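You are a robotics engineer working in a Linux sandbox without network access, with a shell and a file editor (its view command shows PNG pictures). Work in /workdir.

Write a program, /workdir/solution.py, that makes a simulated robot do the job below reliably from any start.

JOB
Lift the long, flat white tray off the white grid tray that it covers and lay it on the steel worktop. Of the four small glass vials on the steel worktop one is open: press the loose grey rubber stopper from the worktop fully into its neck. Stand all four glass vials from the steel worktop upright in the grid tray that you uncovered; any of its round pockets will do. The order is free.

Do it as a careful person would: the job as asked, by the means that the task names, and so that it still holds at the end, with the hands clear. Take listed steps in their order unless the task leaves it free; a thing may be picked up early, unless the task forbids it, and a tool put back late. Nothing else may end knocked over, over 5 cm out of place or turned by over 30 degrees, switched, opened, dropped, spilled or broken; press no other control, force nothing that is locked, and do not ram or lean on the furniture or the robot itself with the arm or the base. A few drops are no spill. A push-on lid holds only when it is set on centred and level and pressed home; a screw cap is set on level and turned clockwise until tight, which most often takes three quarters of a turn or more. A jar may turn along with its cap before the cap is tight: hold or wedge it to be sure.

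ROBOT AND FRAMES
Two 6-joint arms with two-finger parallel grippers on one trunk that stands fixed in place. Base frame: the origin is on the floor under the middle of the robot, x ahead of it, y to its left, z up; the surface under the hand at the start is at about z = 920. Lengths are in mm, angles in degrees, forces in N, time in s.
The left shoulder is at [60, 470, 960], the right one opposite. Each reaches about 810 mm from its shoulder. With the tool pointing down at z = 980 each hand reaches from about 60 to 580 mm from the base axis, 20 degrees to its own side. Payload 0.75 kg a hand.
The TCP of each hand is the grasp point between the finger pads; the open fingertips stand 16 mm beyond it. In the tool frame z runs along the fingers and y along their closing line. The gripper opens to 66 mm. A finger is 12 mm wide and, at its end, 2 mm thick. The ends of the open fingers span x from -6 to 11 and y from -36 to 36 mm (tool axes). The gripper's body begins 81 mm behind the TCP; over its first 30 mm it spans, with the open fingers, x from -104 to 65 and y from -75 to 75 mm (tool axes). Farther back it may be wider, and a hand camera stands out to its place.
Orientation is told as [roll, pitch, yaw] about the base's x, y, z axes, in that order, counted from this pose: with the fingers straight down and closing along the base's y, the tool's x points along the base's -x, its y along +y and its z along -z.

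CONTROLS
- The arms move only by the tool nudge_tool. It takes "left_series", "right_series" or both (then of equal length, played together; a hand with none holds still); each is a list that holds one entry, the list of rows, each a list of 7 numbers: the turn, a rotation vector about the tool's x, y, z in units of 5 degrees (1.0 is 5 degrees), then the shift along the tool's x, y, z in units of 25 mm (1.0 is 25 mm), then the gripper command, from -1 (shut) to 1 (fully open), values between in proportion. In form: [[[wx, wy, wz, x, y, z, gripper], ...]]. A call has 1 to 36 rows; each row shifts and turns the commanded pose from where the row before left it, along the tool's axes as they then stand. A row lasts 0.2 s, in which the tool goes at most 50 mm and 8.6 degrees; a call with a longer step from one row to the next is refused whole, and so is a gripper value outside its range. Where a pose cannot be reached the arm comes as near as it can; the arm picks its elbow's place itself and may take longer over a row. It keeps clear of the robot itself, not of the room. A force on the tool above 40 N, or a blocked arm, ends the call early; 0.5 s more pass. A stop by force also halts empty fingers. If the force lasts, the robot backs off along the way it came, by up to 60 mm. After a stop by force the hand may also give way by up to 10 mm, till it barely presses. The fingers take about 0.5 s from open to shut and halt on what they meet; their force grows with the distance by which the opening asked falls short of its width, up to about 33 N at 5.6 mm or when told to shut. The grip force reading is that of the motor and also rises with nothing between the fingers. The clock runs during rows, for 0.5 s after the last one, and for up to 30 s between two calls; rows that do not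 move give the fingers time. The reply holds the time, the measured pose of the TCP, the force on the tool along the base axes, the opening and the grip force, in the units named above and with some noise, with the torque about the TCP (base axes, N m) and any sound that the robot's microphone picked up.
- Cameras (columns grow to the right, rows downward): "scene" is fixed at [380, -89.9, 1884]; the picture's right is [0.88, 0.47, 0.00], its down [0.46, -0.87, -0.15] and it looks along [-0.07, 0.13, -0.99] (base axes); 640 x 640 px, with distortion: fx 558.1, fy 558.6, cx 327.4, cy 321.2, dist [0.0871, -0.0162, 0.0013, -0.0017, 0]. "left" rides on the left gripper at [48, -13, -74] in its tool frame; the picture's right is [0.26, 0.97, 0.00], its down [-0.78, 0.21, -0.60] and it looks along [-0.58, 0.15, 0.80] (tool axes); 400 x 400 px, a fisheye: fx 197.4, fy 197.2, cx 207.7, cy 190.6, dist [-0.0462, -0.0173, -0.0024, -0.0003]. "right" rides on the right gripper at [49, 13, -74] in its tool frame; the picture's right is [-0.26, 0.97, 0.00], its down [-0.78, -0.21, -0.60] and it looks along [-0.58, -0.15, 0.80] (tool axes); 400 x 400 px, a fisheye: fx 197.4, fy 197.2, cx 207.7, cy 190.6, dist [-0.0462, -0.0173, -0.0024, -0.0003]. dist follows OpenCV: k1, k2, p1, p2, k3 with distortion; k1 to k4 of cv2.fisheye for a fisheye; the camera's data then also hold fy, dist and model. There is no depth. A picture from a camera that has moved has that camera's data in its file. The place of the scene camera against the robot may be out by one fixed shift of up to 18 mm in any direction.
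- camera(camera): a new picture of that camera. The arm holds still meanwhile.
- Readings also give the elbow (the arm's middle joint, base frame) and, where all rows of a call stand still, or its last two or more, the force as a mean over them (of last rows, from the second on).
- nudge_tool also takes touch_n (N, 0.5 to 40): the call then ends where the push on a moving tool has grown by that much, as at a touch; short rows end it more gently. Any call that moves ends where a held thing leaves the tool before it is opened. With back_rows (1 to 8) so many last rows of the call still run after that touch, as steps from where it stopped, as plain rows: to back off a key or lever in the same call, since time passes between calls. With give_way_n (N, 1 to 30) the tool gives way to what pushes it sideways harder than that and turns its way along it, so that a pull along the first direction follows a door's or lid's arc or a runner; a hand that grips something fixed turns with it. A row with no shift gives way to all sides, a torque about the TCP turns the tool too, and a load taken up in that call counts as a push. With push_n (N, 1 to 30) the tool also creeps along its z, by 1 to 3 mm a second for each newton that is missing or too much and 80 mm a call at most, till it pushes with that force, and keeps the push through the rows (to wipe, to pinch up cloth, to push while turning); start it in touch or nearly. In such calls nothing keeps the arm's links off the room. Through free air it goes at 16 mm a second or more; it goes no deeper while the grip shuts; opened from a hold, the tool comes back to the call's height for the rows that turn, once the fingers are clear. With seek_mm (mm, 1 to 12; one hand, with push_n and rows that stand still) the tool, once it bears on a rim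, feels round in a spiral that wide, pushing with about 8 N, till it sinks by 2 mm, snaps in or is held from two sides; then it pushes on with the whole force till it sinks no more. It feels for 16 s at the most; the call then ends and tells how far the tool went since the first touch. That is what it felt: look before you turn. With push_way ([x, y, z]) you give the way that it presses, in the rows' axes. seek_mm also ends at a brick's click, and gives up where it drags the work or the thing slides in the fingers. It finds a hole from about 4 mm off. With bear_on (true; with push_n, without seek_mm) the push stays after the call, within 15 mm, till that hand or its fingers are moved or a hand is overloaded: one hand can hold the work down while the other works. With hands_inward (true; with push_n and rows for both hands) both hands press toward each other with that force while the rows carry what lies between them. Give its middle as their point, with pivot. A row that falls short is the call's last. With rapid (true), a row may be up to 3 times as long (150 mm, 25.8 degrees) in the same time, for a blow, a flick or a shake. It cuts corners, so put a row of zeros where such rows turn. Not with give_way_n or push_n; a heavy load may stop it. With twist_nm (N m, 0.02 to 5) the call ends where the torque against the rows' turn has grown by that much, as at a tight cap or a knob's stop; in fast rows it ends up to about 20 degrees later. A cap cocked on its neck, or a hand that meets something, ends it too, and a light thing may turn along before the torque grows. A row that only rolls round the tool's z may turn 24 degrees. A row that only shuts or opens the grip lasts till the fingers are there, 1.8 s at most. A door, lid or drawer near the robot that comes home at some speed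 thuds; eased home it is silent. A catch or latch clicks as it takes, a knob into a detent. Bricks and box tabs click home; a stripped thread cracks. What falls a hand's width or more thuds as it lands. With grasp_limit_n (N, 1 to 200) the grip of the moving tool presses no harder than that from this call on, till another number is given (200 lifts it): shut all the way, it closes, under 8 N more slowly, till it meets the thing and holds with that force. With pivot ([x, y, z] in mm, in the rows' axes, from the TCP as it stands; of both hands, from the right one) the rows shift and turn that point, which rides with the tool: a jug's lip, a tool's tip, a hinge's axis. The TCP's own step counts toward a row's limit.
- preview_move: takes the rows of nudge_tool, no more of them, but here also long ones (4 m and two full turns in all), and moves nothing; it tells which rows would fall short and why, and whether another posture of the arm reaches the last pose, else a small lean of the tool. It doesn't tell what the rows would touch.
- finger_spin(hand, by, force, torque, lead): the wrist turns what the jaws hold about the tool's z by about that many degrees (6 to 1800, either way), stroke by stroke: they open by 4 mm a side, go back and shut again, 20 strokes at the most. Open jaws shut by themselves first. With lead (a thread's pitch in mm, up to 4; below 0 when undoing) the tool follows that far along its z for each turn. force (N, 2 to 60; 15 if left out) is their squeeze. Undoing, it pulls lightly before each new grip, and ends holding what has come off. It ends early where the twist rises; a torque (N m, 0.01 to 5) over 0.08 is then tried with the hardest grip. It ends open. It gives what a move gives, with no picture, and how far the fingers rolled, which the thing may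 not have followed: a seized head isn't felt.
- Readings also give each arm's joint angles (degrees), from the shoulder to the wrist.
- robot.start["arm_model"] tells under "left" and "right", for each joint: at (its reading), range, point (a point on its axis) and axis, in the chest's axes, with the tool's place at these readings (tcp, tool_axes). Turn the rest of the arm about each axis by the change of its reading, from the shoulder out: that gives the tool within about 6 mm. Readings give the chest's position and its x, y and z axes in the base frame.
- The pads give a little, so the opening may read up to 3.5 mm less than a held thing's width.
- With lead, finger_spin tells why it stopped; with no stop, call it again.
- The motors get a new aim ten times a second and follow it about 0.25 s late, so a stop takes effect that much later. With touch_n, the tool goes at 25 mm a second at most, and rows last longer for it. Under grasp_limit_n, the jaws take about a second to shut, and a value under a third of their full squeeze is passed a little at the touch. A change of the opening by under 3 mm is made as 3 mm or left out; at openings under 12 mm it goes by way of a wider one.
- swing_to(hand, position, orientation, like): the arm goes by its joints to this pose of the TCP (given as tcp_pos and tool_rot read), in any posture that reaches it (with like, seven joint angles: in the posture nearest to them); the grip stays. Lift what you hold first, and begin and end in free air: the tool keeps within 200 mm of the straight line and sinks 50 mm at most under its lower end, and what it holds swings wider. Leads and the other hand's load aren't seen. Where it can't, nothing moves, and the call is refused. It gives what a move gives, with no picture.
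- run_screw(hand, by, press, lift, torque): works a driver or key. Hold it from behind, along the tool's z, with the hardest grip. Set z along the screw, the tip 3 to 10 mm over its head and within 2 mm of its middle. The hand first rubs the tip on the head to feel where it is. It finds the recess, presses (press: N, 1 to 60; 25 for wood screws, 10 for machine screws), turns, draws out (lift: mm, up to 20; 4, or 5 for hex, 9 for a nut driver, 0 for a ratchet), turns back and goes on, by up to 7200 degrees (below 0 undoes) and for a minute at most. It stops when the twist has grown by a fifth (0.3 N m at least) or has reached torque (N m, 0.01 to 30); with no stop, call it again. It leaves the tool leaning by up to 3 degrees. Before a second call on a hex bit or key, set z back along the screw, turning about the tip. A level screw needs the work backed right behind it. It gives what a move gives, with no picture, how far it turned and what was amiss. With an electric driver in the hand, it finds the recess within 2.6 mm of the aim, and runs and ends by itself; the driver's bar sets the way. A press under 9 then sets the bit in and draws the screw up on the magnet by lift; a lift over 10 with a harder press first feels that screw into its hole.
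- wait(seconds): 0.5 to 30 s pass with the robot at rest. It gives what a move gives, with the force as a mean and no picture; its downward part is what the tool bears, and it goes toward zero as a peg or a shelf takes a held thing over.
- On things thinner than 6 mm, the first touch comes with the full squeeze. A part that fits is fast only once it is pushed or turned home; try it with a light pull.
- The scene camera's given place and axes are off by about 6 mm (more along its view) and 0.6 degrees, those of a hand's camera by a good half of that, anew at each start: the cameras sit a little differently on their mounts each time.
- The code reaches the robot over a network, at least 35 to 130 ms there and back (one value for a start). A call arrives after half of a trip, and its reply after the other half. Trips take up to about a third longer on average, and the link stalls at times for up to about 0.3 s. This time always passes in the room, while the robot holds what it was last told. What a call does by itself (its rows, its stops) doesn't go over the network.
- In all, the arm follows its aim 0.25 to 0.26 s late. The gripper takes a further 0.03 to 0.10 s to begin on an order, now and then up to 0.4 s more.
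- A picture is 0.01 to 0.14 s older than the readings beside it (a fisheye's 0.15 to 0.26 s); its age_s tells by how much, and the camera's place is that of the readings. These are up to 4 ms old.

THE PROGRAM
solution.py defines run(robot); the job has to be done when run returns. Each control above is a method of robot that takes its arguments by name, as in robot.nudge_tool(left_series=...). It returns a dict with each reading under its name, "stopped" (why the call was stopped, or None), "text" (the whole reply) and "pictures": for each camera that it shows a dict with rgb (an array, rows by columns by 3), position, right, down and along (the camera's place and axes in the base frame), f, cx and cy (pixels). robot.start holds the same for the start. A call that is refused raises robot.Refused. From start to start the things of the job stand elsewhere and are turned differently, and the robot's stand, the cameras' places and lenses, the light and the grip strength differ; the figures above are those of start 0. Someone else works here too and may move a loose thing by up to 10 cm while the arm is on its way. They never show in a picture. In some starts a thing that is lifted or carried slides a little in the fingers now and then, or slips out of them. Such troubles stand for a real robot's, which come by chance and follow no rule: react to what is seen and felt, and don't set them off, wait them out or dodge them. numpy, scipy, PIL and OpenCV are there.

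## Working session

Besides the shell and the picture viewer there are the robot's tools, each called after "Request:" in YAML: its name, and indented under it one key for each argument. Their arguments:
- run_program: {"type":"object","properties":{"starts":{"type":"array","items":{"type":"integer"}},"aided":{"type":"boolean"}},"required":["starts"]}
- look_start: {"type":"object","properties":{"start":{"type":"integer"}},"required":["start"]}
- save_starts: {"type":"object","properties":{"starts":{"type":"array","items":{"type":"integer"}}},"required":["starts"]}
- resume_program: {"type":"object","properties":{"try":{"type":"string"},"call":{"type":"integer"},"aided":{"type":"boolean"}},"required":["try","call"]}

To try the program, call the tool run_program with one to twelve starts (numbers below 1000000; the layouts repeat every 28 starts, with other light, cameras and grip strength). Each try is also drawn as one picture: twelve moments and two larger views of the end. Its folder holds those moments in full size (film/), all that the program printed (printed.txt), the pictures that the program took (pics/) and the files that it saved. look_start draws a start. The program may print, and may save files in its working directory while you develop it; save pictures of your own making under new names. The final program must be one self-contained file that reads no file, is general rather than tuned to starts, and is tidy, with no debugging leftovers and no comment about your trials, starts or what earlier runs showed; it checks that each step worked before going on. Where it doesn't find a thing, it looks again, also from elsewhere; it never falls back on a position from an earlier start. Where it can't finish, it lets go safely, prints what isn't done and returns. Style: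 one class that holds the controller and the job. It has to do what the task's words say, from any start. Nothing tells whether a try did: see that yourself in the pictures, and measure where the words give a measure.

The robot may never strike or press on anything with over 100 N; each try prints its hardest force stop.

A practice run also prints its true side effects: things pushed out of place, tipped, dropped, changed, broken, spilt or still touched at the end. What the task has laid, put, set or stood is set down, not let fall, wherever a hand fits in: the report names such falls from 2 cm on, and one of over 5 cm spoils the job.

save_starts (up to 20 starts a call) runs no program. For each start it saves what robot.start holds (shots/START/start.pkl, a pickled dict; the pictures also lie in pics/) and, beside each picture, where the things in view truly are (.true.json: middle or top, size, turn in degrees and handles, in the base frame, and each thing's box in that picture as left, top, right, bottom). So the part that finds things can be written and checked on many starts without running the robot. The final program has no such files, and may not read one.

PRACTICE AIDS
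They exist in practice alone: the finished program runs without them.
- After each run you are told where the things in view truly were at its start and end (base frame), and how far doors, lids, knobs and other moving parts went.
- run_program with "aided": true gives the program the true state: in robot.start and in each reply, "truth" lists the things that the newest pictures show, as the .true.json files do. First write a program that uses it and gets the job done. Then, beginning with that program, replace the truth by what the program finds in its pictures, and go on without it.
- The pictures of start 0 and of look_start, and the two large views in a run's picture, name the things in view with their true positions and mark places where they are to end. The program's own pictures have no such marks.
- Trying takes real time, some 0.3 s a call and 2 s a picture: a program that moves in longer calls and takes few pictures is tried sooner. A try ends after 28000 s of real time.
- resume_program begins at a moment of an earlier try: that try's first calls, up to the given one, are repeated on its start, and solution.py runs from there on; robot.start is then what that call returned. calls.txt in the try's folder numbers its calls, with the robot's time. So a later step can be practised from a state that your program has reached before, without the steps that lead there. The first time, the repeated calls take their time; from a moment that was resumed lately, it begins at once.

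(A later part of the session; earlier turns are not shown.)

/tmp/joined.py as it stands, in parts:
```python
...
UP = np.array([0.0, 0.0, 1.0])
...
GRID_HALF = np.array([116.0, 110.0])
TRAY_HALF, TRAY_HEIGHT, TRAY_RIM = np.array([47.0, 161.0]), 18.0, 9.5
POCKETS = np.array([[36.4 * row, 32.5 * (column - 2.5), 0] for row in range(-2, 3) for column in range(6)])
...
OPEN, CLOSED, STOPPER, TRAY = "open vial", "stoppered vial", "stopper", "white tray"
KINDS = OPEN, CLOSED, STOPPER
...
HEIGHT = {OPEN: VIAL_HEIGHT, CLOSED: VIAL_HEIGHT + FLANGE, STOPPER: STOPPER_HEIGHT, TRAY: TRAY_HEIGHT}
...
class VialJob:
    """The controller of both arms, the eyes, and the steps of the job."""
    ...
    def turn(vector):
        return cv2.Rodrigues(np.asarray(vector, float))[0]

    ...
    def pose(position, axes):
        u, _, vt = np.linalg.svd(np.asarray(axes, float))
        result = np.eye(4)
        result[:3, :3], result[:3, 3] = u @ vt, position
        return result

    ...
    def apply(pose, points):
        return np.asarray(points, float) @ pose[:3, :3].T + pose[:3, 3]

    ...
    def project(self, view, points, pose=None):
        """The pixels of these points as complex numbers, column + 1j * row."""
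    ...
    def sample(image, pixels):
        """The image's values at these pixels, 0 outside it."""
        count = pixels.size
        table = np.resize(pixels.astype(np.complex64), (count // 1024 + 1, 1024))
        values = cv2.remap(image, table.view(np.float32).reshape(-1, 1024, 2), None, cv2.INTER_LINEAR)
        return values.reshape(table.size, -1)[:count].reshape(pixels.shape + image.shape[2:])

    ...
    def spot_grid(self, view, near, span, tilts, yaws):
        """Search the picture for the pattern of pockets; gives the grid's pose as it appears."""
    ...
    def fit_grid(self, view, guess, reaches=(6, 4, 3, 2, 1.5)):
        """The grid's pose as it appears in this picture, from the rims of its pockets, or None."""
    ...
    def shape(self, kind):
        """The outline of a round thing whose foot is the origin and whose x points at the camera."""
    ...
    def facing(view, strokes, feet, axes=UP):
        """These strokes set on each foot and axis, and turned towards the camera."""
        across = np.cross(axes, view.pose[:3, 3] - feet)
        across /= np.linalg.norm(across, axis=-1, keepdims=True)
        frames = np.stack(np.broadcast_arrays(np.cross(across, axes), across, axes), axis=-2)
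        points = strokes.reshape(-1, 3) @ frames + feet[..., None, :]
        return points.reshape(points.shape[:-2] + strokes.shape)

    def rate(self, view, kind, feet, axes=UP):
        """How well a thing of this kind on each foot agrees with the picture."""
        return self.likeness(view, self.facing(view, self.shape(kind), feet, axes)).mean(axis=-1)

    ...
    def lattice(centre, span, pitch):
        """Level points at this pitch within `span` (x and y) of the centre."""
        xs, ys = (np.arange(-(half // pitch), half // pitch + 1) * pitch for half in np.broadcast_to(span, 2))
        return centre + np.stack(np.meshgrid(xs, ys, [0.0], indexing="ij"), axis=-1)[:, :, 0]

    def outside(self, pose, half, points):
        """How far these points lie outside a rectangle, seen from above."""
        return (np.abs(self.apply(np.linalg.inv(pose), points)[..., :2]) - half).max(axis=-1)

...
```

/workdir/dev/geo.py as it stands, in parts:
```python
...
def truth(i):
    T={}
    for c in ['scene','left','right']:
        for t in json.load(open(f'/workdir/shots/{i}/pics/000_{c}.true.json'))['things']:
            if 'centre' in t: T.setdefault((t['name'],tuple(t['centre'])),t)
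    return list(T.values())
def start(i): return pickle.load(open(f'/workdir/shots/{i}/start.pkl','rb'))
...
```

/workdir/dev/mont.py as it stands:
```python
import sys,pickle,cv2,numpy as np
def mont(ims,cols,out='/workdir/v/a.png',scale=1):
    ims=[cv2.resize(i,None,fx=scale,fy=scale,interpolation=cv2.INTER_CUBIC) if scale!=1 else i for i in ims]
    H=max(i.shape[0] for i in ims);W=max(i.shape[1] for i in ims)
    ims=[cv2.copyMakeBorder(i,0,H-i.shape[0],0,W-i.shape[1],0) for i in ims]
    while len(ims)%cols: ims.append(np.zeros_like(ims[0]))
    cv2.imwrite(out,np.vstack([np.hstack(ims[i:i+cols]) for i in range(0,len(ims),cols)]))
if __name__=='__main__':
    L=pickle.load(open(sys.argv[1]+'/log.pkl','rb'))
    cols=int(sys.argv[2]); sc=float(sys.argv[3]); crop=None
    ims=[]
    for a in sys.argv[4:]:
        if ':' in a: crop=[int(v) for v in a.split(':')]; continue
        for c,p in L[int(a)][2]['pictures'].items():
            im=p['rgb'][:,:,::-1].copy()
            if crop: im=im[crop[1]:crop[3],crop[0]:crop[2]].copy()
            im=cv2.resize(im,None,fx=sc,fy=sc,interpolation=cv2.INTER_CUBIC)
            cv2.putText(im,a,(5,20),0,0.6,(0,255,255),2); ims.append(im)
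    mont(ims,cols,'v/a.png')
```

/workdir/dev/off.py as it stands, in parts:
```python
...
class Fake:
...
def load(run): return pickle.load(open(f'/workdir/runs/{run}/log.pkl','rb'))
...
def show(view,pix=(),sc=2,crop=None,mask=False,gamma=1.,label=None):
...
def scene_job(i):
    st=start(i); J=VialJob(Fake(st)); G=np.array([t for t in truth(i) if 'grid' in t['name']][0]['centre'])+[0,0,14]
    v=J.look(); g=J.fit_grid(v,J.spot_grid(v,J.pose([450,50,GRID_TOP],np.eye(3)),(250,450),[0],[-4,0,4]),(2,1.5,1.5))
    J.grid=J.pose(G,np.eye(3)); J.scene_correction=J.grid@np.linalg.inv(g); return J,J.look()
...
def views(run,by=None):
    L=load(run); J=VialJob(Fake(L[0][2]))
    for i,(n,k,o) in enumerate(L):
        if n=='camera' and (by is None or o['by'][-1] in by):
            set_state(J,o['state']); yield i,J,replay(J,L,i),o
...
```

View /workdir/v/a.png

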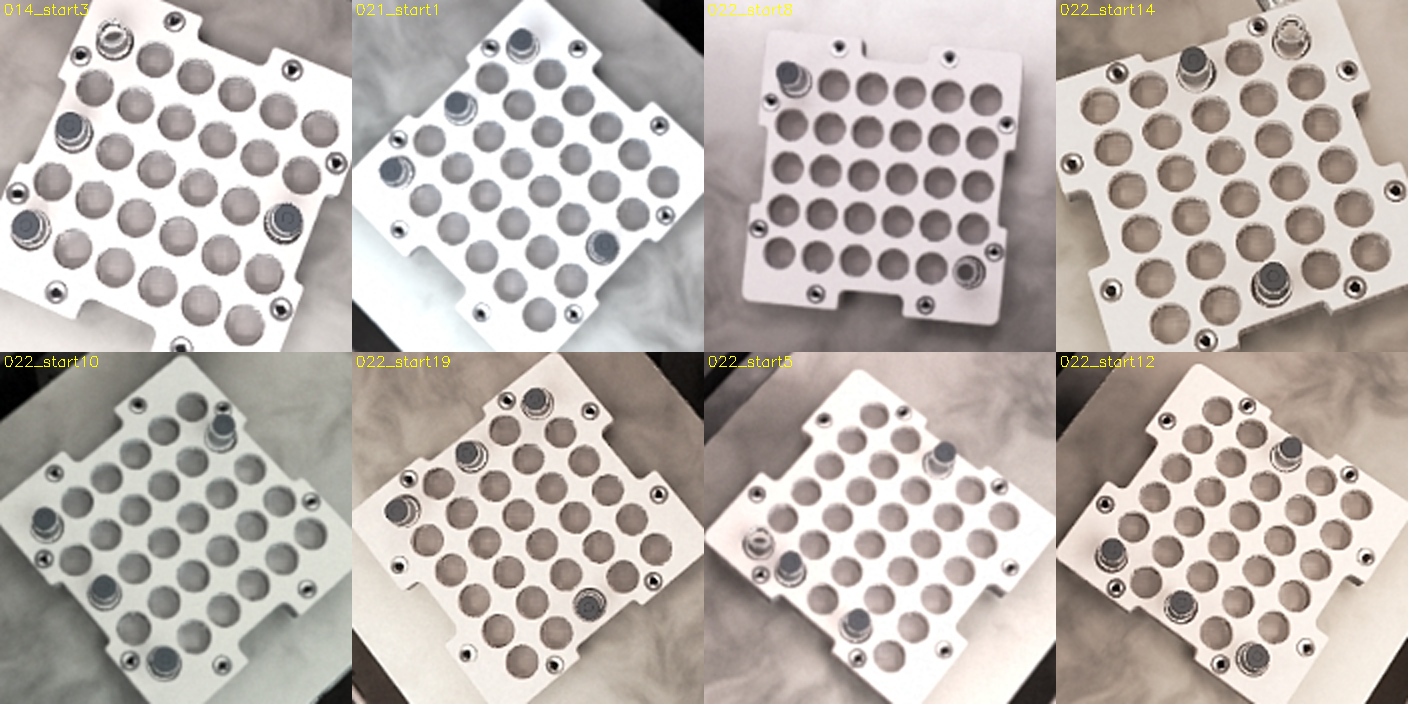

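```bash
cd /workdir; cat > dev/ds_scene.py <<'E'
exec(open('/workdir/dev/off.py').read())
SC=[]
for i in range(28):
    J,v=scene_job(i); J.fit_grid(v,J.grid,(1.5,)); SC.append(dict(run=f's{i}',i=0,v=v,grid=J.grid,T=[t for t in truth(i) if 'centre' in t],parked=False))
for run in sorted(os.listdir('runs')):
    if run<'014' or not os.path.exists(f'runs/{run}/log.pkl'): continue
    L=load(run)
    if '_offset' in L[0][2]: continue
    for i,J,v,o in views(run,['locate_grid']):
        if 'truth' not in o: break
        T=[t for t in o['truth'] if 'centre' in t]; G=[t for t in T if t['name']=='side grid tray'][0]
        M=J.pose(np.array(G['centre'])+[0,0,14],J.turn(np.radians(G['yaw']+90)*UP))
        g=J.fit_grid(v,J.spot_grid(v,M,(40,40),[0],np.arange(-4,5,2)),(2,1.5,1.5))
        if g is None: print('nofit',run,i); continue
        v.pose=M@np.linalg.inv(g)@v.pose
        SC.append(dict(run=run,i=i,v=v,grid=M,T=T,parked=True))
pickle.dump(SC,open('/tmp/scene.pkl','wb')); print(len(SC))
E
python3 dev/ds_scene.py; cat > /tmp/a.py <<'E'
exec(open('/workdir/dev/off.py').read())
SC=pickle.load(open('/tmp/scene.pkl','rb')); J=VialJob(Fake(start(0)))
R={k:[] for k in KINDS}; seen=set()
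for d in SC[::-1]:
    for t in d['T']:
        k={'glass vial':OPEN,'stoppered vial':CLOSED,'rubber stopper':STOPPER}.get(t['name'])
        if not k or t['foot_top_z'][0]>922 or t.get('tilt',0)>5: continue
        key=(d['run'],k,tuple(t['centre']))
        if key in seen: continue
        seen.add(key); f=np.r_[t['centre'][:2],920.]; c=J.project(d['v'],f+HEIGHT[k]/2*UP)
        if J.sample(d['v'].gray,np.array([c]))[0]<55: continue
        R[k].append(show(d['v'],sc=2.5,crop=(round(c.real)-18,round(c.imag)-18,round(c.real)+18,round(c.imag)+18)))
print({k:len(v) for k,v in R.items()})
mont(R[OPEN][:32]+R[CLOSED][::3][:32]+R[STOPPER][:32],16)
E
python3 /tmp/a.py
```

```text
105
{'open vial': 37, 'stoppered vial': 114, 'stopper': 34}
```

View /workdir/v/a.png

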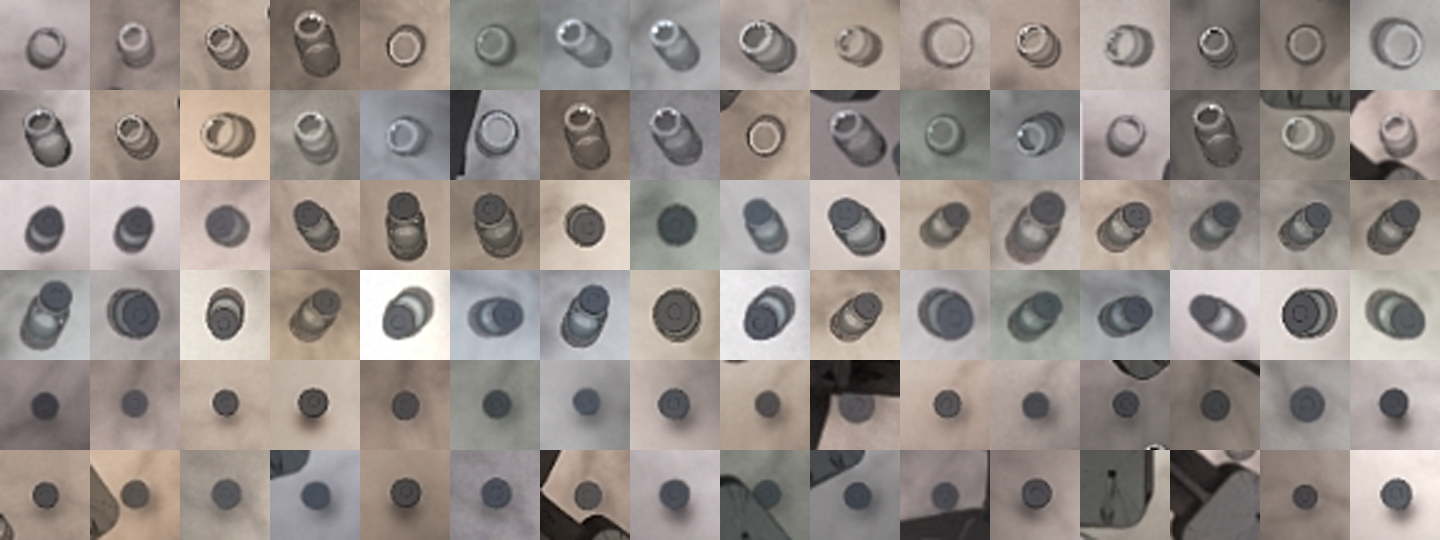

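```bash
cd /workdir; cat > /tmp/a.py <<'E'
exec(open('/workdir/dev/off.py').read())
SC=pickle.load(open('/tmp/scene.pkl','rb')); J=VialJob(Fake(start(0)))
arc=J.arc; L=J.line
rows=[]; t0=time.time()
for n,d in enumerate(SC):
    if d['parked'] and n%3: continue
    v=d['v']; J.grid=d['grid']
    tr=[(k,np.r_[t['centre'][:2],920.]) for t in d['T'] for k in [{'glass vial':OPEN,'stoppered vial':CLOSED,'rubber stopper':STOPPER}.get(t['name'])] if k and t['foot_top_z'][0]<922 and t.get('tilt',0)<5]
    tray=[t for t in d['T'] if 'white' in t['name']][0]; TP=J.pose(tray['centre'],J.turn(np.radians(tray['yaw']+90)*UP))
    feet=J.lattice(np.r_[450,50,920.],(250,670),1.5)
    mag=np.linalg.norm(v.grain,axis=-1); busy=cv2.blur(mag,(15,15))
    ok=(J.outside(J.grid,GRID_HALF,feet)>6)&(J.outside(TP,TRAY_HALF,feet)>6)&(J.sample(busy,J.project(v,feet))>0.12)
    for k in KINDS:
        S=np.zeros(feet.shape[:2],np.float32); S[ok]=np.concatenate([J.rate(v,k,b) for b in np.array_split(feet[ok],30)])
        for f,s in zip(feet[(S==cv2.dilate(S,np.ones((7,7))))&(S>0.38)],S[(S==cv2.dilate(S,np.ones((7,7))))&(S>0.38)]):
            g=lambda st,im=v.gray:J.sample(im,J.project(v,J.facing(v,st,f).mean(1)))
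            h=HEIGHT[k]; ring=arc(30,h/2,24); bg=np.median(g(ring))
            near=min(tr,key=lambda t:np.linalg.norm(t[1]-f)) if tr else (None,f+99); dist=np.linalg.norm(near[1]-f)
            lab='true' if near[0]==k and dist<4 else ('as '+near[0] if dist<45 else 'false')
            if J.sample(v.gray,J.project(v,near[1][None]+20*UP))[0]<50 and dist<45: continue
            if not d['parked'] and lab!='false' and np.mean(g(ring)<0.5*bg)>0.1: continue
            rows.append(dict(k=k,lab=lab,s=s,f=f-J.grid[:3,3],run=d['run'],top=np.percentile(g(arc(8 if k==OPEN else 6,h,12)),50 if k==OPEN else 90)/bg,base=g(arc(11,2,8,-80,80)).mean()/bg,
              halo=np.percentile(g(arc(13,h-1,16)),20)/bg,busy=g(ring,mag).mean(),even=np.percentile(g(ring),25)/np.percentile(g(ring),75),bg=bg/np.median(J.sample(v.gray,J.project(v,J.apply(J.grid,POCKETS+[18,16,0]))))))
pickle.dump(rows,open('/tmp/rows.pkl','wb')); print(time.time()-t0)
for k in KINDS:
    for lab in sorted({r['lab'] for r in rows})[::-1]:
        R=[r for r in rows if r['k']==k and r['lab']==lab]
        if R: print(k[:7],lab[:10].ljust(10),len(R),*[f"{n}{np.percentile([r[n] for r in R],[0,50,100]).round(2)}".replace('[ ','[').replace('  ',' ') for n in ('s','top','base','halo','busy','bg')])
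E
python3 /tmp/a.py
```

```text
187.3417088985443
open vi true       37 s[0.62 0.7  0.85] top[0.77 1.04 1.4 ] base[0.54 0.7  0.87] halo[0.54 0.78 0.95] busy[0.05 0.21 0.33] bg[0.45 0.63 0.88]
open vi false      269 s[0.38 0.41 0.64] top[0.08 0.72 8.53] base[0.13 0.86 5.6 ] halo[0.  0.68 2.93] busy[0.15 0.5  0.7 ] bg[0.11 0.77 1.15]
open vi as stopper 150 s[0.38 0.73 0.82] top[0.38 0.53 0.9 ] base[0.44 0.63 1.1 ] halo[0.45 0.66 0.97] busy[0.1  0.2  0.46] bg[0.48 0.73 1.11]
open vi as stopper 42 s[0.4  0.52 0.63] top[0.5  0.6  0.79] base[0.89 0.94 1.17] halo[0.71 0.83 0.9 ] busy[0.05 0.16 0.56] bg[0.19 0.66 0.95]
open vi as open vi 2 s[0.42 0.42 0.42] top[0.66 0.75 0.84] base[0.93 0.98 1.04] halo[0.53 0.72 0.91] busy[0.28 0.29 0.3 ] bg[0.68 0.73 0.78]
stopper true       132 s[0.69 0.85 0.93] top[0.4  0.52 0.68] base[0.44 0.64 0.8 ] halo[0.44 0.66 0.92] busy[0.1  0.2  0.38] bg[0.48 0.73 1.1 ]
stopper false      572 s[0.38 0.41 0.66] top[0.1  0.76 7.77] base[0.16 0.88 7.3 ] halo[0.  0.54 2.82] busy[0.15 0.5  0.72] bg[0.08 0.74 1.16]
stopper as stopper 13 s[0.38 0.4  0.45] top[0.8  0.83 0.89] base[0.9  1.02 1.1 ] halo[0.47 0.58 0.97] busy[0.2  0.28 0.35] bg[0.64 0.69 0.88]
stopper as stopper 44 s[0.39 0.58 0.69] top[0.41 0.53 0.78] base[0.88 0.96 1.57] halo[0.75 0.83 0.94] busy[0.04 0.17 0.56] bg[0.18 0.65 0.95]
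stopper as open vi 39 s[0.39 0.74 0.91] top[0.86 1.02 3.58] base[0.52 0.72 1.98] halo[0.55 0.77 1.77] busy[0.05 0.22 0.61] bg[0.22 0.63 0.88]
stopper true       44 s[0.54 0.9  0.94] top[0.39 0.53 2.06] base[0.7  0.8  3.53] halo[0.7  0.81 0.9 ] busy[0.06 0.17 0.3 ] bg[0.2  0.66 0.97]
stopper false      1486 s[0.38 0.47 0.87] top[ 0.04  0.88 14.53] base[ 0.18  1.01 11.41] halo[0.  0.62 4.15] busy[0.09 0.47 0.74] bg[0.07 0.78 1.18]
stopper as stopper 301 s[0.38 0.59 0.88] top[0.39 0.67 1.09] base[0.46 0.76 1.09] halo[0.39 0.63 1. ] busy[0.08 0.24 0.48] bg[0.46 0.71 1.12]
stopper as stopper 8 s[0.38 0.42 0.47] top[0.67 0.7  2.79] base[0.87 0.95 2.29] halo[0.46 0.62 0.93] busy[0.04 0.2  0.52] bg[0.21 0.62 0.83]
stopper as open vi 61 s[0.38 0.58 0.93] top[0.68 1.  3.55] base[0.52 0.78 3. ] halo[0.51 0.74 1.31] busy[0.06 0.27 0.56] bg[0.23 0.62 0.87]
```

```bash
cd /workdir && ls && wc -l src/* dev/* && cat src/00_head.py src/10_motion.py
```

```text
__pycache__
dev
pics
runs
shots
solution.py
src
start0
v
   55 src/00_head.py
  302 src/10_motion.py
  218 src/20_eyes.py
   93 src/30_things.py
  123 src/40_plan.py
  306 src/50_job.py
   14 dev/aided.py
   65 dev/base.py
    1 dev/build.sh
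   20 dev/ds_pocket.py
   17 dev/ds_scene.py
   73 dev/geo.py
   48 dev/gridfit.py
   32 dev/harness.py
   29 dev/lint.py
   18 dev/mkres.py
   19 dev/mont.py
   61 dev/off.py
   15 dev/slides.py
   12 dev/story.py
 1521 total
"""Uncover the grid tray, stopper the open vial and stand all four vials in the grid.

Lengths are in mm and poses are 4x4 matrices in the base frame. The arms' readings are off by
some degrees, so each arm is first calibrated on the grid tray's pockets and each hand camera on
its own fingers. Things are found from above, then measured from close by just before use.
"""
from types import SimpleNamespace

import cv2
import numpy as np
from scipy import ndimage, optimize
from scipy.spatial.transform import Rotation

HANDS = ("left", "right")
UP = np.array([0.0, 0.0, 1.0])
JOINTS = [0, 1, 3, 4, 5, 6]
WAIST, SHOULDER, ELBOW, FOREARM, WRIST, ROLL = range(6)
# How far a joint's aim lies from the joint while it turns backward and forward (degrees).
SLACK = [[-0.22, -2.5, -0.4, -0.25, -0.38, -0.3], [0.22, -0.4, 0.5, 0.25, 0.38, 0.3]]
SHAKE = [0.6, 0, 0, 0, 1.2, 0]
ARM_LENGTH = 594.0
WRIST_CENTRE = np.array([0.0, 0.0, -200.0])
FULL_OPENING = 66.0
# Cross-sections of a finger in the tool frame: z, x from and to, y from and to beyond the opening.
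FINGER = np.array([[16.7, -1.1, 8.5, 0, 2.8], [-6, -9.3, 13, 2.2, 12.1], [-22, -15, 15, 3.8, 22],
                   [-36, -20, 17, 5.2, 32], [-50, -25, 19, 6.6, 44], [-66, -31, 22, 8.2, 48]])
FINGERTIPS = np.array([3.6, 0.0, 16.7])
FINGER_TAPER = 0.1
FAINT_EDGE = 4.0

WORKTOP = 920.0
WORK_AREA = (200.0, 700.0), (-620.0, 720.0)
TRAVEL_HEIGHT = WORKTOP + 100
GRID_TOP = WORKTOP + 28
GRID_HALF = np.array([116.0, 110.0])
TRAY_HALF, TRAY_HEIGHT, TRAY_RIM = np.array([47.0, 161.0]), 18.0, 9.5
POCKETS = np.array([[36.4 * row, 32.5 * (column - 2.5), 0] for row in range(-2, 3) for column in range(6)])
POCKET_RADIUS, POCKET_DEPTH = 14.4, 16.0
OPEN, CLOSED, STOPPER, TRAY = "open vial", "stoppered vial", "stopper", "white tray"
KINDS = OPEN, CLOSED, STOPPER
VIAL_RADIUS, VIAL_HEIGHT = 12.5, 48.0
STOPPER_RADIUS, STOPPER_HEIGHT, FLANGE = 9.5, 10.0, 3.0
HEIGHT = {OPEN: VIAL_HEIGHT, CLOSED: VIAL_HEIGHT + FLANGE, STOPPER: STOPPER_HEIGHT, TRAY: TRAY_HEIGHT}
# How high above its foot the fingertips take a thing, and their opening around it and on it.
GRIP = {OPEN: 27.0, CLOSED: 27.0, STOPPER: 5.5, TRAY: 13.0}
AROUND = {OPEN: 40.0, CLOSED: 40.0, STOPPER: 34.0, TRAY: 36.0}
SQUEEZE = {OPEN: 16.0, CLOSED: 16.0, STOPPER: 11.0, TRAY: 0.0}
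# A stopper that only rests in the neck stands this much higher than one that is pressed home.
PROUD = 2.0
# Views of the grid for calibration: swing and least lean (degrees), and distance.
VIEWPOINTS = [(0, 20, 135), (-30, 20, 110), (25, 15, 125), (-15, 10, 100), (10, 35, 120)]

Setback = RuntimeError


class VialJob:
    """The controller of both arms, the eyes, and the steps of the job."""

    def __init__(self, robot):
        self.robot = robot
        self.reading = robot.start
        self.arms = {hand: self.describe_arm(hand) for hand in HANDS}
        self.scene_correction = np.eye(4)
        self.grid = self.tray = None
        self.things = []
        self.snapped = False

    @property
    def worktop(self):
        return self.grid[2, 3] - (GRID_TOP - WORKTOP)

    # ---------------------------------------------------------------- geometry

    @staticmethod
    def turn(vector):
        return cv2.Rodrigues(np.asarray(vector, float))[0]

    @staticmethod
    def turn_vector(matrix):
        return Rotation.from_matrix(matrix).as_rotvec()

    @staticmethod
    def pose(position, axes):
        u, _, vt = np.linalg.svd(np.asarray(axes, float))
        result = np.eye(4)
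        result[:3, :3], result[:3, 3] = u @ vt, position
        return result

    @staticmethod
    def apply(pose, points):
        return np.asarray(points, float) @ pose[:3, :3].T + pose[:3, 3]

    @staticmethod
    def shifted(pose, by):
        result = pose.copy()
        result[:3, 3] += by
        return result

    def tool_pose(self, point, heading, lean, local=(0, 0, 0)):
        """The pose that leans the fingers towards `heading` and puts their `local` at `point`."""
        axes = Rotation.from_euler("yz", [-lean, heading], degrees=True).as_matrix() * [-1, 1, -1]
        return self.pose(np.asarray(point, float) - axes @ local, axes)

    def between(self, start, goal, share):
        turn = self.turn_vector(goal[:3, :3] @ start[:3, :3].T)
        position = start[:3, 3] + share * (goal[:3, 3] - start[:3, 3])
        return self.pose(position, self.turn(share * turn) @ start[:3, :3])

    def gap(self, start, goal):
        """The distance (mm) and the angle (degrees) between two poses."""
        angle = np.linalg.norm(self.turn_vector(goal[:3, :3] @ start[:3, :3].T))
        return np.linalg.norm(goal[:3, 3] - start[:3, 3]), np.degrees(angle)

    # ---------------------------------------------------------------- kinematics

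    def describe_arm(self, hand):
        model = self.reading["arm_model"][hand]
        chest = np.array(self.reading["chest position"])
        axes = np.array(model["axis"])[JOINTS]
        tool = self.pose(chest + model["tcp"], np.transpose(model["tool_axes"]))
        camera = np.linalg.inv(tool) @ self.camera_pose(self.reading["pictures"][hand])
        return SimpleNamespace(
            hand=hand, rest=np.radians(model["at"])[JOINTS], limits=np.radians(model["range"])[JOINTS],
            points=chest + np.array(model["point"])[JOINTS], tool=tool,
            axes=axes / np.linalg.norm(axes, axis=1, keepdims=True), camera=camera, mount=camera,
            mount_by_fingers=camera, offsets=np.zeros(6), slack=np.radians(SLACK), aim=None, opening=FULL_OPENING,
            sightings=[], load=None)

    def camera_pose(self, picture):
        return self.pose(picture["position"],
                         np.transpose([picture["right"], picture["down"], picture["along"]]))

    def forward(self, arm, angles):
        """The tool's pose and the Jacobian at these joint angles."""
        chain = np.eye(4)
        points, axes = np.zeros((6, 3)), np.zeros((6, 3))
        for j in range(6):
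            points[j], axes[j] = self.apply(chain, arm.points[j]), chain[:3, :3] @ arm.axes[j]
            link = np.eye(4)
            link[:3, :3] = self.turn(arm.axes[j] * (angles[j] - arm.rest[j]))
            link[:3, 3] = arm.points[j] - link[:3, :3] @ arm.points[j]
            chain = chain @ link
        tool = chain @ arm.tool
        return tool, np.vstack([np.cross(axes, tool[:3, 3] - points).T, axes.T])

    def inverse(self, arm, goal, angles):
        """The joint angles near `angles` that give this pose, or None."""
        angles = np.array(angles)
        for _ in range(40):
            tool, jacobian = self.forward(arm, angles)
            error = np.r_[goal[:3, 3] - tool[:3, 3], self.turn_vector(goal[:3, :3] @ tool[:3, :3].T)]
            if np.abs(error[:3]).max() < 0.01 and np.abs(error[3:]).max() < 1e-4:
                return angles
            step = np.linalg.lstsq(jacobian, error, rcond=None)[0]
            angles += step * min(1.0, 0.25 / np.abs(step).max())
        return None

    def read_angles(self, arm, tool=None):
        """The joint angles as read, made finer with the tool's read pose."""
        coarse = np.radians(self.reading[f"{arm.hand}_joint angles"])[JOINTS]
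        if tool is None:
            axes = Rotation.from_euler("xyz", self.reading[f"{arm.hand}_tool_rot"], degrees=True)
            tool = self.pose(self.reading[f"{arm.hand}_tcp_pos"], axes.as_matrix() * [-1, 1, -1])
        fine = self.inverse(arm, tool, coarse)
        return coarse if fine is None else fine

    def angles(self, arm):
        """The true joint angles."""
        return self.read_angles(arm) + arm.offsets

    def where(self, arm):
        """The tool's true pose."""
        return self.forward(arm, self.angles(arm))[0]

    def tool_point(self, arm, angles, local):
        """Where the tool's point `local` is at these angles, and how each joint moves it."""
        tool, jacobian = self.forward(arm, angles)
        point = self.apply(tool, local)
        return point, jacobian[:3] + np.cross(jacobian[3:].T, point - tool[:3, 3]).T

    def at_height(self, arm, angles, local, height):
        """These angles with the shoulder turned until the tool's point `local` is at `height`."""
        angles = angles.copy()
        for _ in range(3):
            point, jacobian = self.tool_point(arm, angles, local)
            angles[SHOULDER] += (height - point[2]) / jacobian[2, SHOULDER]
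        return angles

    @staticmethod
    def bearing(arm, point):
        """The direction from the shoulder to a point, in degrees."""
        return np.degrees(np.arctan2(*(point - arm.points[SHOULDER])[1::-1]))

    def solve(self, arm, goal):
        """True joint angles for this pose that are well inside the arm's ranges, or None."""
        if np.linalg.norm(self.apply(goal, WRIST_CENTRE) - arm.points[SHOULDER]) > ARM_LENGTH:
            return None
        angles = np.radians([0.0, 25, 55, 0, 85, 0])
        swing = self.bearing(arm, goal[:3, 3]) - self.bearing(arm, arm.tool[:3, 3])
        angles[WAIST] = arm.rest[WAIST] + np.radians(swing) * arm.axes[WAIST, 2]
        angles = self.inverse(arm, goal, angles)
        if angles is None:
            return None
        read, room = angles - arm.offsets, np.radians([5, 5, 28, 80, 125, 60])
        inside = (read > arm.limits[:, 0] + room).all() and (read < arm.limits[:, 1] - np.radians(5)).all()
        return angles if inside else None

    # ---------------------------------------------------------------- motion

    def send(self, arm, aims, grips=None, **options):
        """Command a row for each of these joint aims; False if the arm was stopped."""
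        rows, last = [], self.forward(arm, arm.aim)[0]
        for aim, opening in zip(aims, grips or [arm.opening] * len(aims)):
            goal = self.forward(arm, aim)[0]
            distance, angle = self.gap(last, goal)
            parts, start = int(max(distance / 48, angle / 8.2)) + 1, last
            for part in range(1, parts + 1):
                stop = self.between(start, goal, part / parts)
                step = np.linalg.inv(last) @ stop
                rows.append([*np.degrees(self.turn_vector(step[:3, :3])) / 5, *step[:3, 3] / 25,
                             2 * opening / FULL_OPENING - 1])
                last = stop
            arm.aim, arm.opening = aim.copy(), opening
        for first in range(0, len(rows), 36):
            series = {f"{arm.hand}_series": [np.array(rows[first:first + 36]).tolist()]}
            self.reading = self.robot.nudge_tool(**series, **options)
            self.snapped |= "snap" in self.reading["text"]
            if self.reading["stopped"] or "out of reach" in self.reading["text"]:
                self.relax(arm)
                return False
        return True

    def relax(self, arm):
        """Put the aim amid each joint's slack, where the arm stands still and presses on nothing."""
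        arm.aim = self.read_angles(arm) + arm.slack.mean(axis=0)
        goal = self.forward(arm, arm.aim)[0]
        angles = Rotation.from_matrix(goal[:3, :3] * [-1, 1, -1]).as_euler("xyz", degrees=True)
        self.reading = self.robot.swing_to(hand=arm.hand, position=goal[:3, 3].tolist(),
                                           orientation=angles.tolist())

    def grip(self, arm, *openings):
        """Order these openings one after the other; gives the width that the fingers reach."""
        openings = [*openings, openings[-1], openings[-1]]
        self.send(arm, [arm.aim] * len(openings), openings)
        return self.width(arm)

    def width(self, arm):
        return self.reading[f"{arm.hand}_gripper_width"]

    def follow(self, arm, path):
        """Lead the joints along `path`, taking up their slack, and leave them relaxed at its end."""
        path = np.vstack([self.angles(arm), path]) - arm.offsets
        middle = arm.slack.mean(axis=0)
        leads, run, lead = [], np.zeros(6), middle
        for step in np.diff(path, axis=0):
            moving = np.abs(step) > np.radians(0.004)
            lead = np.where(moving, np.where(step > 0, arm.slack[1], arm.slack[0]), lead)
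            run = np.where(step * run < 0, step, run + step)
            leads.append(lead)
        aims = [path[0] + (leads[0] + 2 * middle) / 3, path[0] + (5 * leads[0] + middle) / 6]
        aims += list(path[1:] + leads)
        aims += [aims[-1], path[-1] + (lead + middle) / 2, path[-1] + middle]
        if not self.send(arm, aims):
            raise Setback("the arm was stopped on its way")
        missed = np.clip(path[-1] - self.read_angles(arm), -0.01, 0.01) * (np.abs(run) > np.radians(2))
        arm.slack += 0.2 * missed

    def shares(self, start, goal, speed):
        """How far along a smooth move between two poses each row is, at `speed` mm a row."""
        distance, angle = self.gap(start, goal)
        count = int(1.5 * max(distance / speed, angle / 7)) + 3
        return (1 - np.cos(np.pi * np.arange(1, count + 1) / count)) / 2

    def carry(self, arm, goal, speed=22.0):
        """Move the tool in a straight line to this pose."""
        path = [self.angles(arm)]
        start = self.forward(arm, path[0])[0]
        for share in self.shares(start, goal, speed):
            path.append(self.inverse(arm, self.between(start, goal, share), path[-1]))
            if path[-1] is None:
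                raise Setback("a straight move leaves the arm's reach")
        self.follow(arm, path[1:])

    def travel(self, arm, goal):
        """Go to these joint angles: up first, then across above everything, and down last."""
        def lifted(angles):
            height = self.tool_point(arm, angles, FINGERTIPS)[0][2]
            return self.at_height(arm, angles, FINGERTIPS, max(height, TRAVEL_HEIGHT))

        start, path = self.angles(arm), []
        corners = [start, lifted(start), lifted(goal), goal]
        for leg, (first, last) in enumerate(zip(corners, corners[1:])):
            if np.abs(last - first).max() > 1e-3:
                shares = self.shares(self.forward(arm, first)[0], self.forward(arm, last)[0], 36 if leg == 1 else 20)
                steps = [first + share * (last - first) for share in shares]
                path += [lifted(step) for step in steps] if leg == 1 else steps
        if path:
            self.follow(arm, path)

    def park(self):
        """Draw both hands back, clear of the worktop and of the view from above."""
        for arm in self.arms.values():
            spot = np.array([130.0, np.sign(arm.points[SHOULDER, 1]) * 230, WORKTOP + 200])
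            if np.linalg.norm(self.where(arm)[:3, 3] - spot) > 30:
                self.travel(arm, self.solve(arm, self.tool_pose(spot, self.bearing(arm, spot), 0)))
                self.relax(arm)

    def line_up(self, arm, local, target, tolerance=0.5):
        """Shift the hand until lowering it would bring the tool's point `local` onto `target`.

        The waist and the wrist do the shifting, with a dying shake that frees them from friction.
        Each try ends a little off at random, so later tries correct less and ask for less.
        """
        joints, tries = [WAIST, WRIST], np.zeros(6)
        base = self.read_angles(arm) + arm.slack.mean(axis=0)
        for attempt in range(12):
            landing, jacobian = self.tool_point(arm, self.at_height(arm, self.angles(arm), local, target[2]), local)
            miss, allowed = (target - landing)[:2], tolerance + 0.08 * attempt
            if np.linalg.norm(miss) < allowed:
                return
            change = np.zeros(6)
            change[joints] = np.linalg.solve(jacobian[:2, joints], miss)
            needed = np.abs(change) * np.linalg.norm(jacobian[:2], axis=0) > 0.7 * allowed
            if not needed.any():
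                return
            tries += needed
            base = base + needed * change * np.where(tries > 1, 0.5, 1.0)
            aim, shake = np.where(needed, base, arm.aim), np.radians(SHAKE) * needed
            self.send(arm, [aim + shake * (1 - row / 8) * (-1) ** row for row in range(9)])
        raise Setback("the hand could not be lined up")

    def go_to_height(self, arm, local, height, tolerance=0.6):
        """Raise or lower the tool's point `local` by the shoulder alone, which hardly shifts it.

        Gives by how much it stays above `height`; it gives up where something holds it back.
        """
        def remaining():
            point, jacobian = self.tool_point(arm, self.angles(arm), local)
            return point[2] - height, -jacobian[2, SHOULDER]

        above, lever = remaining()
        way = 1 if above > 0 else -1
        lead = arm.slack[int(way > 0), SHOULDER]
        goal = arm.aim.copy()
        goal[SHOULDER] = self.read_angles(arm)[SHOULDER] + lead + (above - way * min(4.0, abs(above))) / lever
        for _ in range(5):
            if way * above < tolerance:
                break
            count = int(abs(goal - arm.aim)[SHOULDER] * lever / 6) + 2
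            shares = np.sin(np.pi / 2 * np.arange(1, count + 1) / count)
            if not self.send(arm, [arm.aim + share * (goal - arm.aim) for share in shares]):
                break
            above, lever = remaining()
            if way * (goal[SHOULDER] - self.read_angles(arm)[SHOULDER] - lead) > np.radians(1.2 if way > 0 else 4):
                break
            goal[SHOULDER] += above / lever
        return remaining()[0]
```

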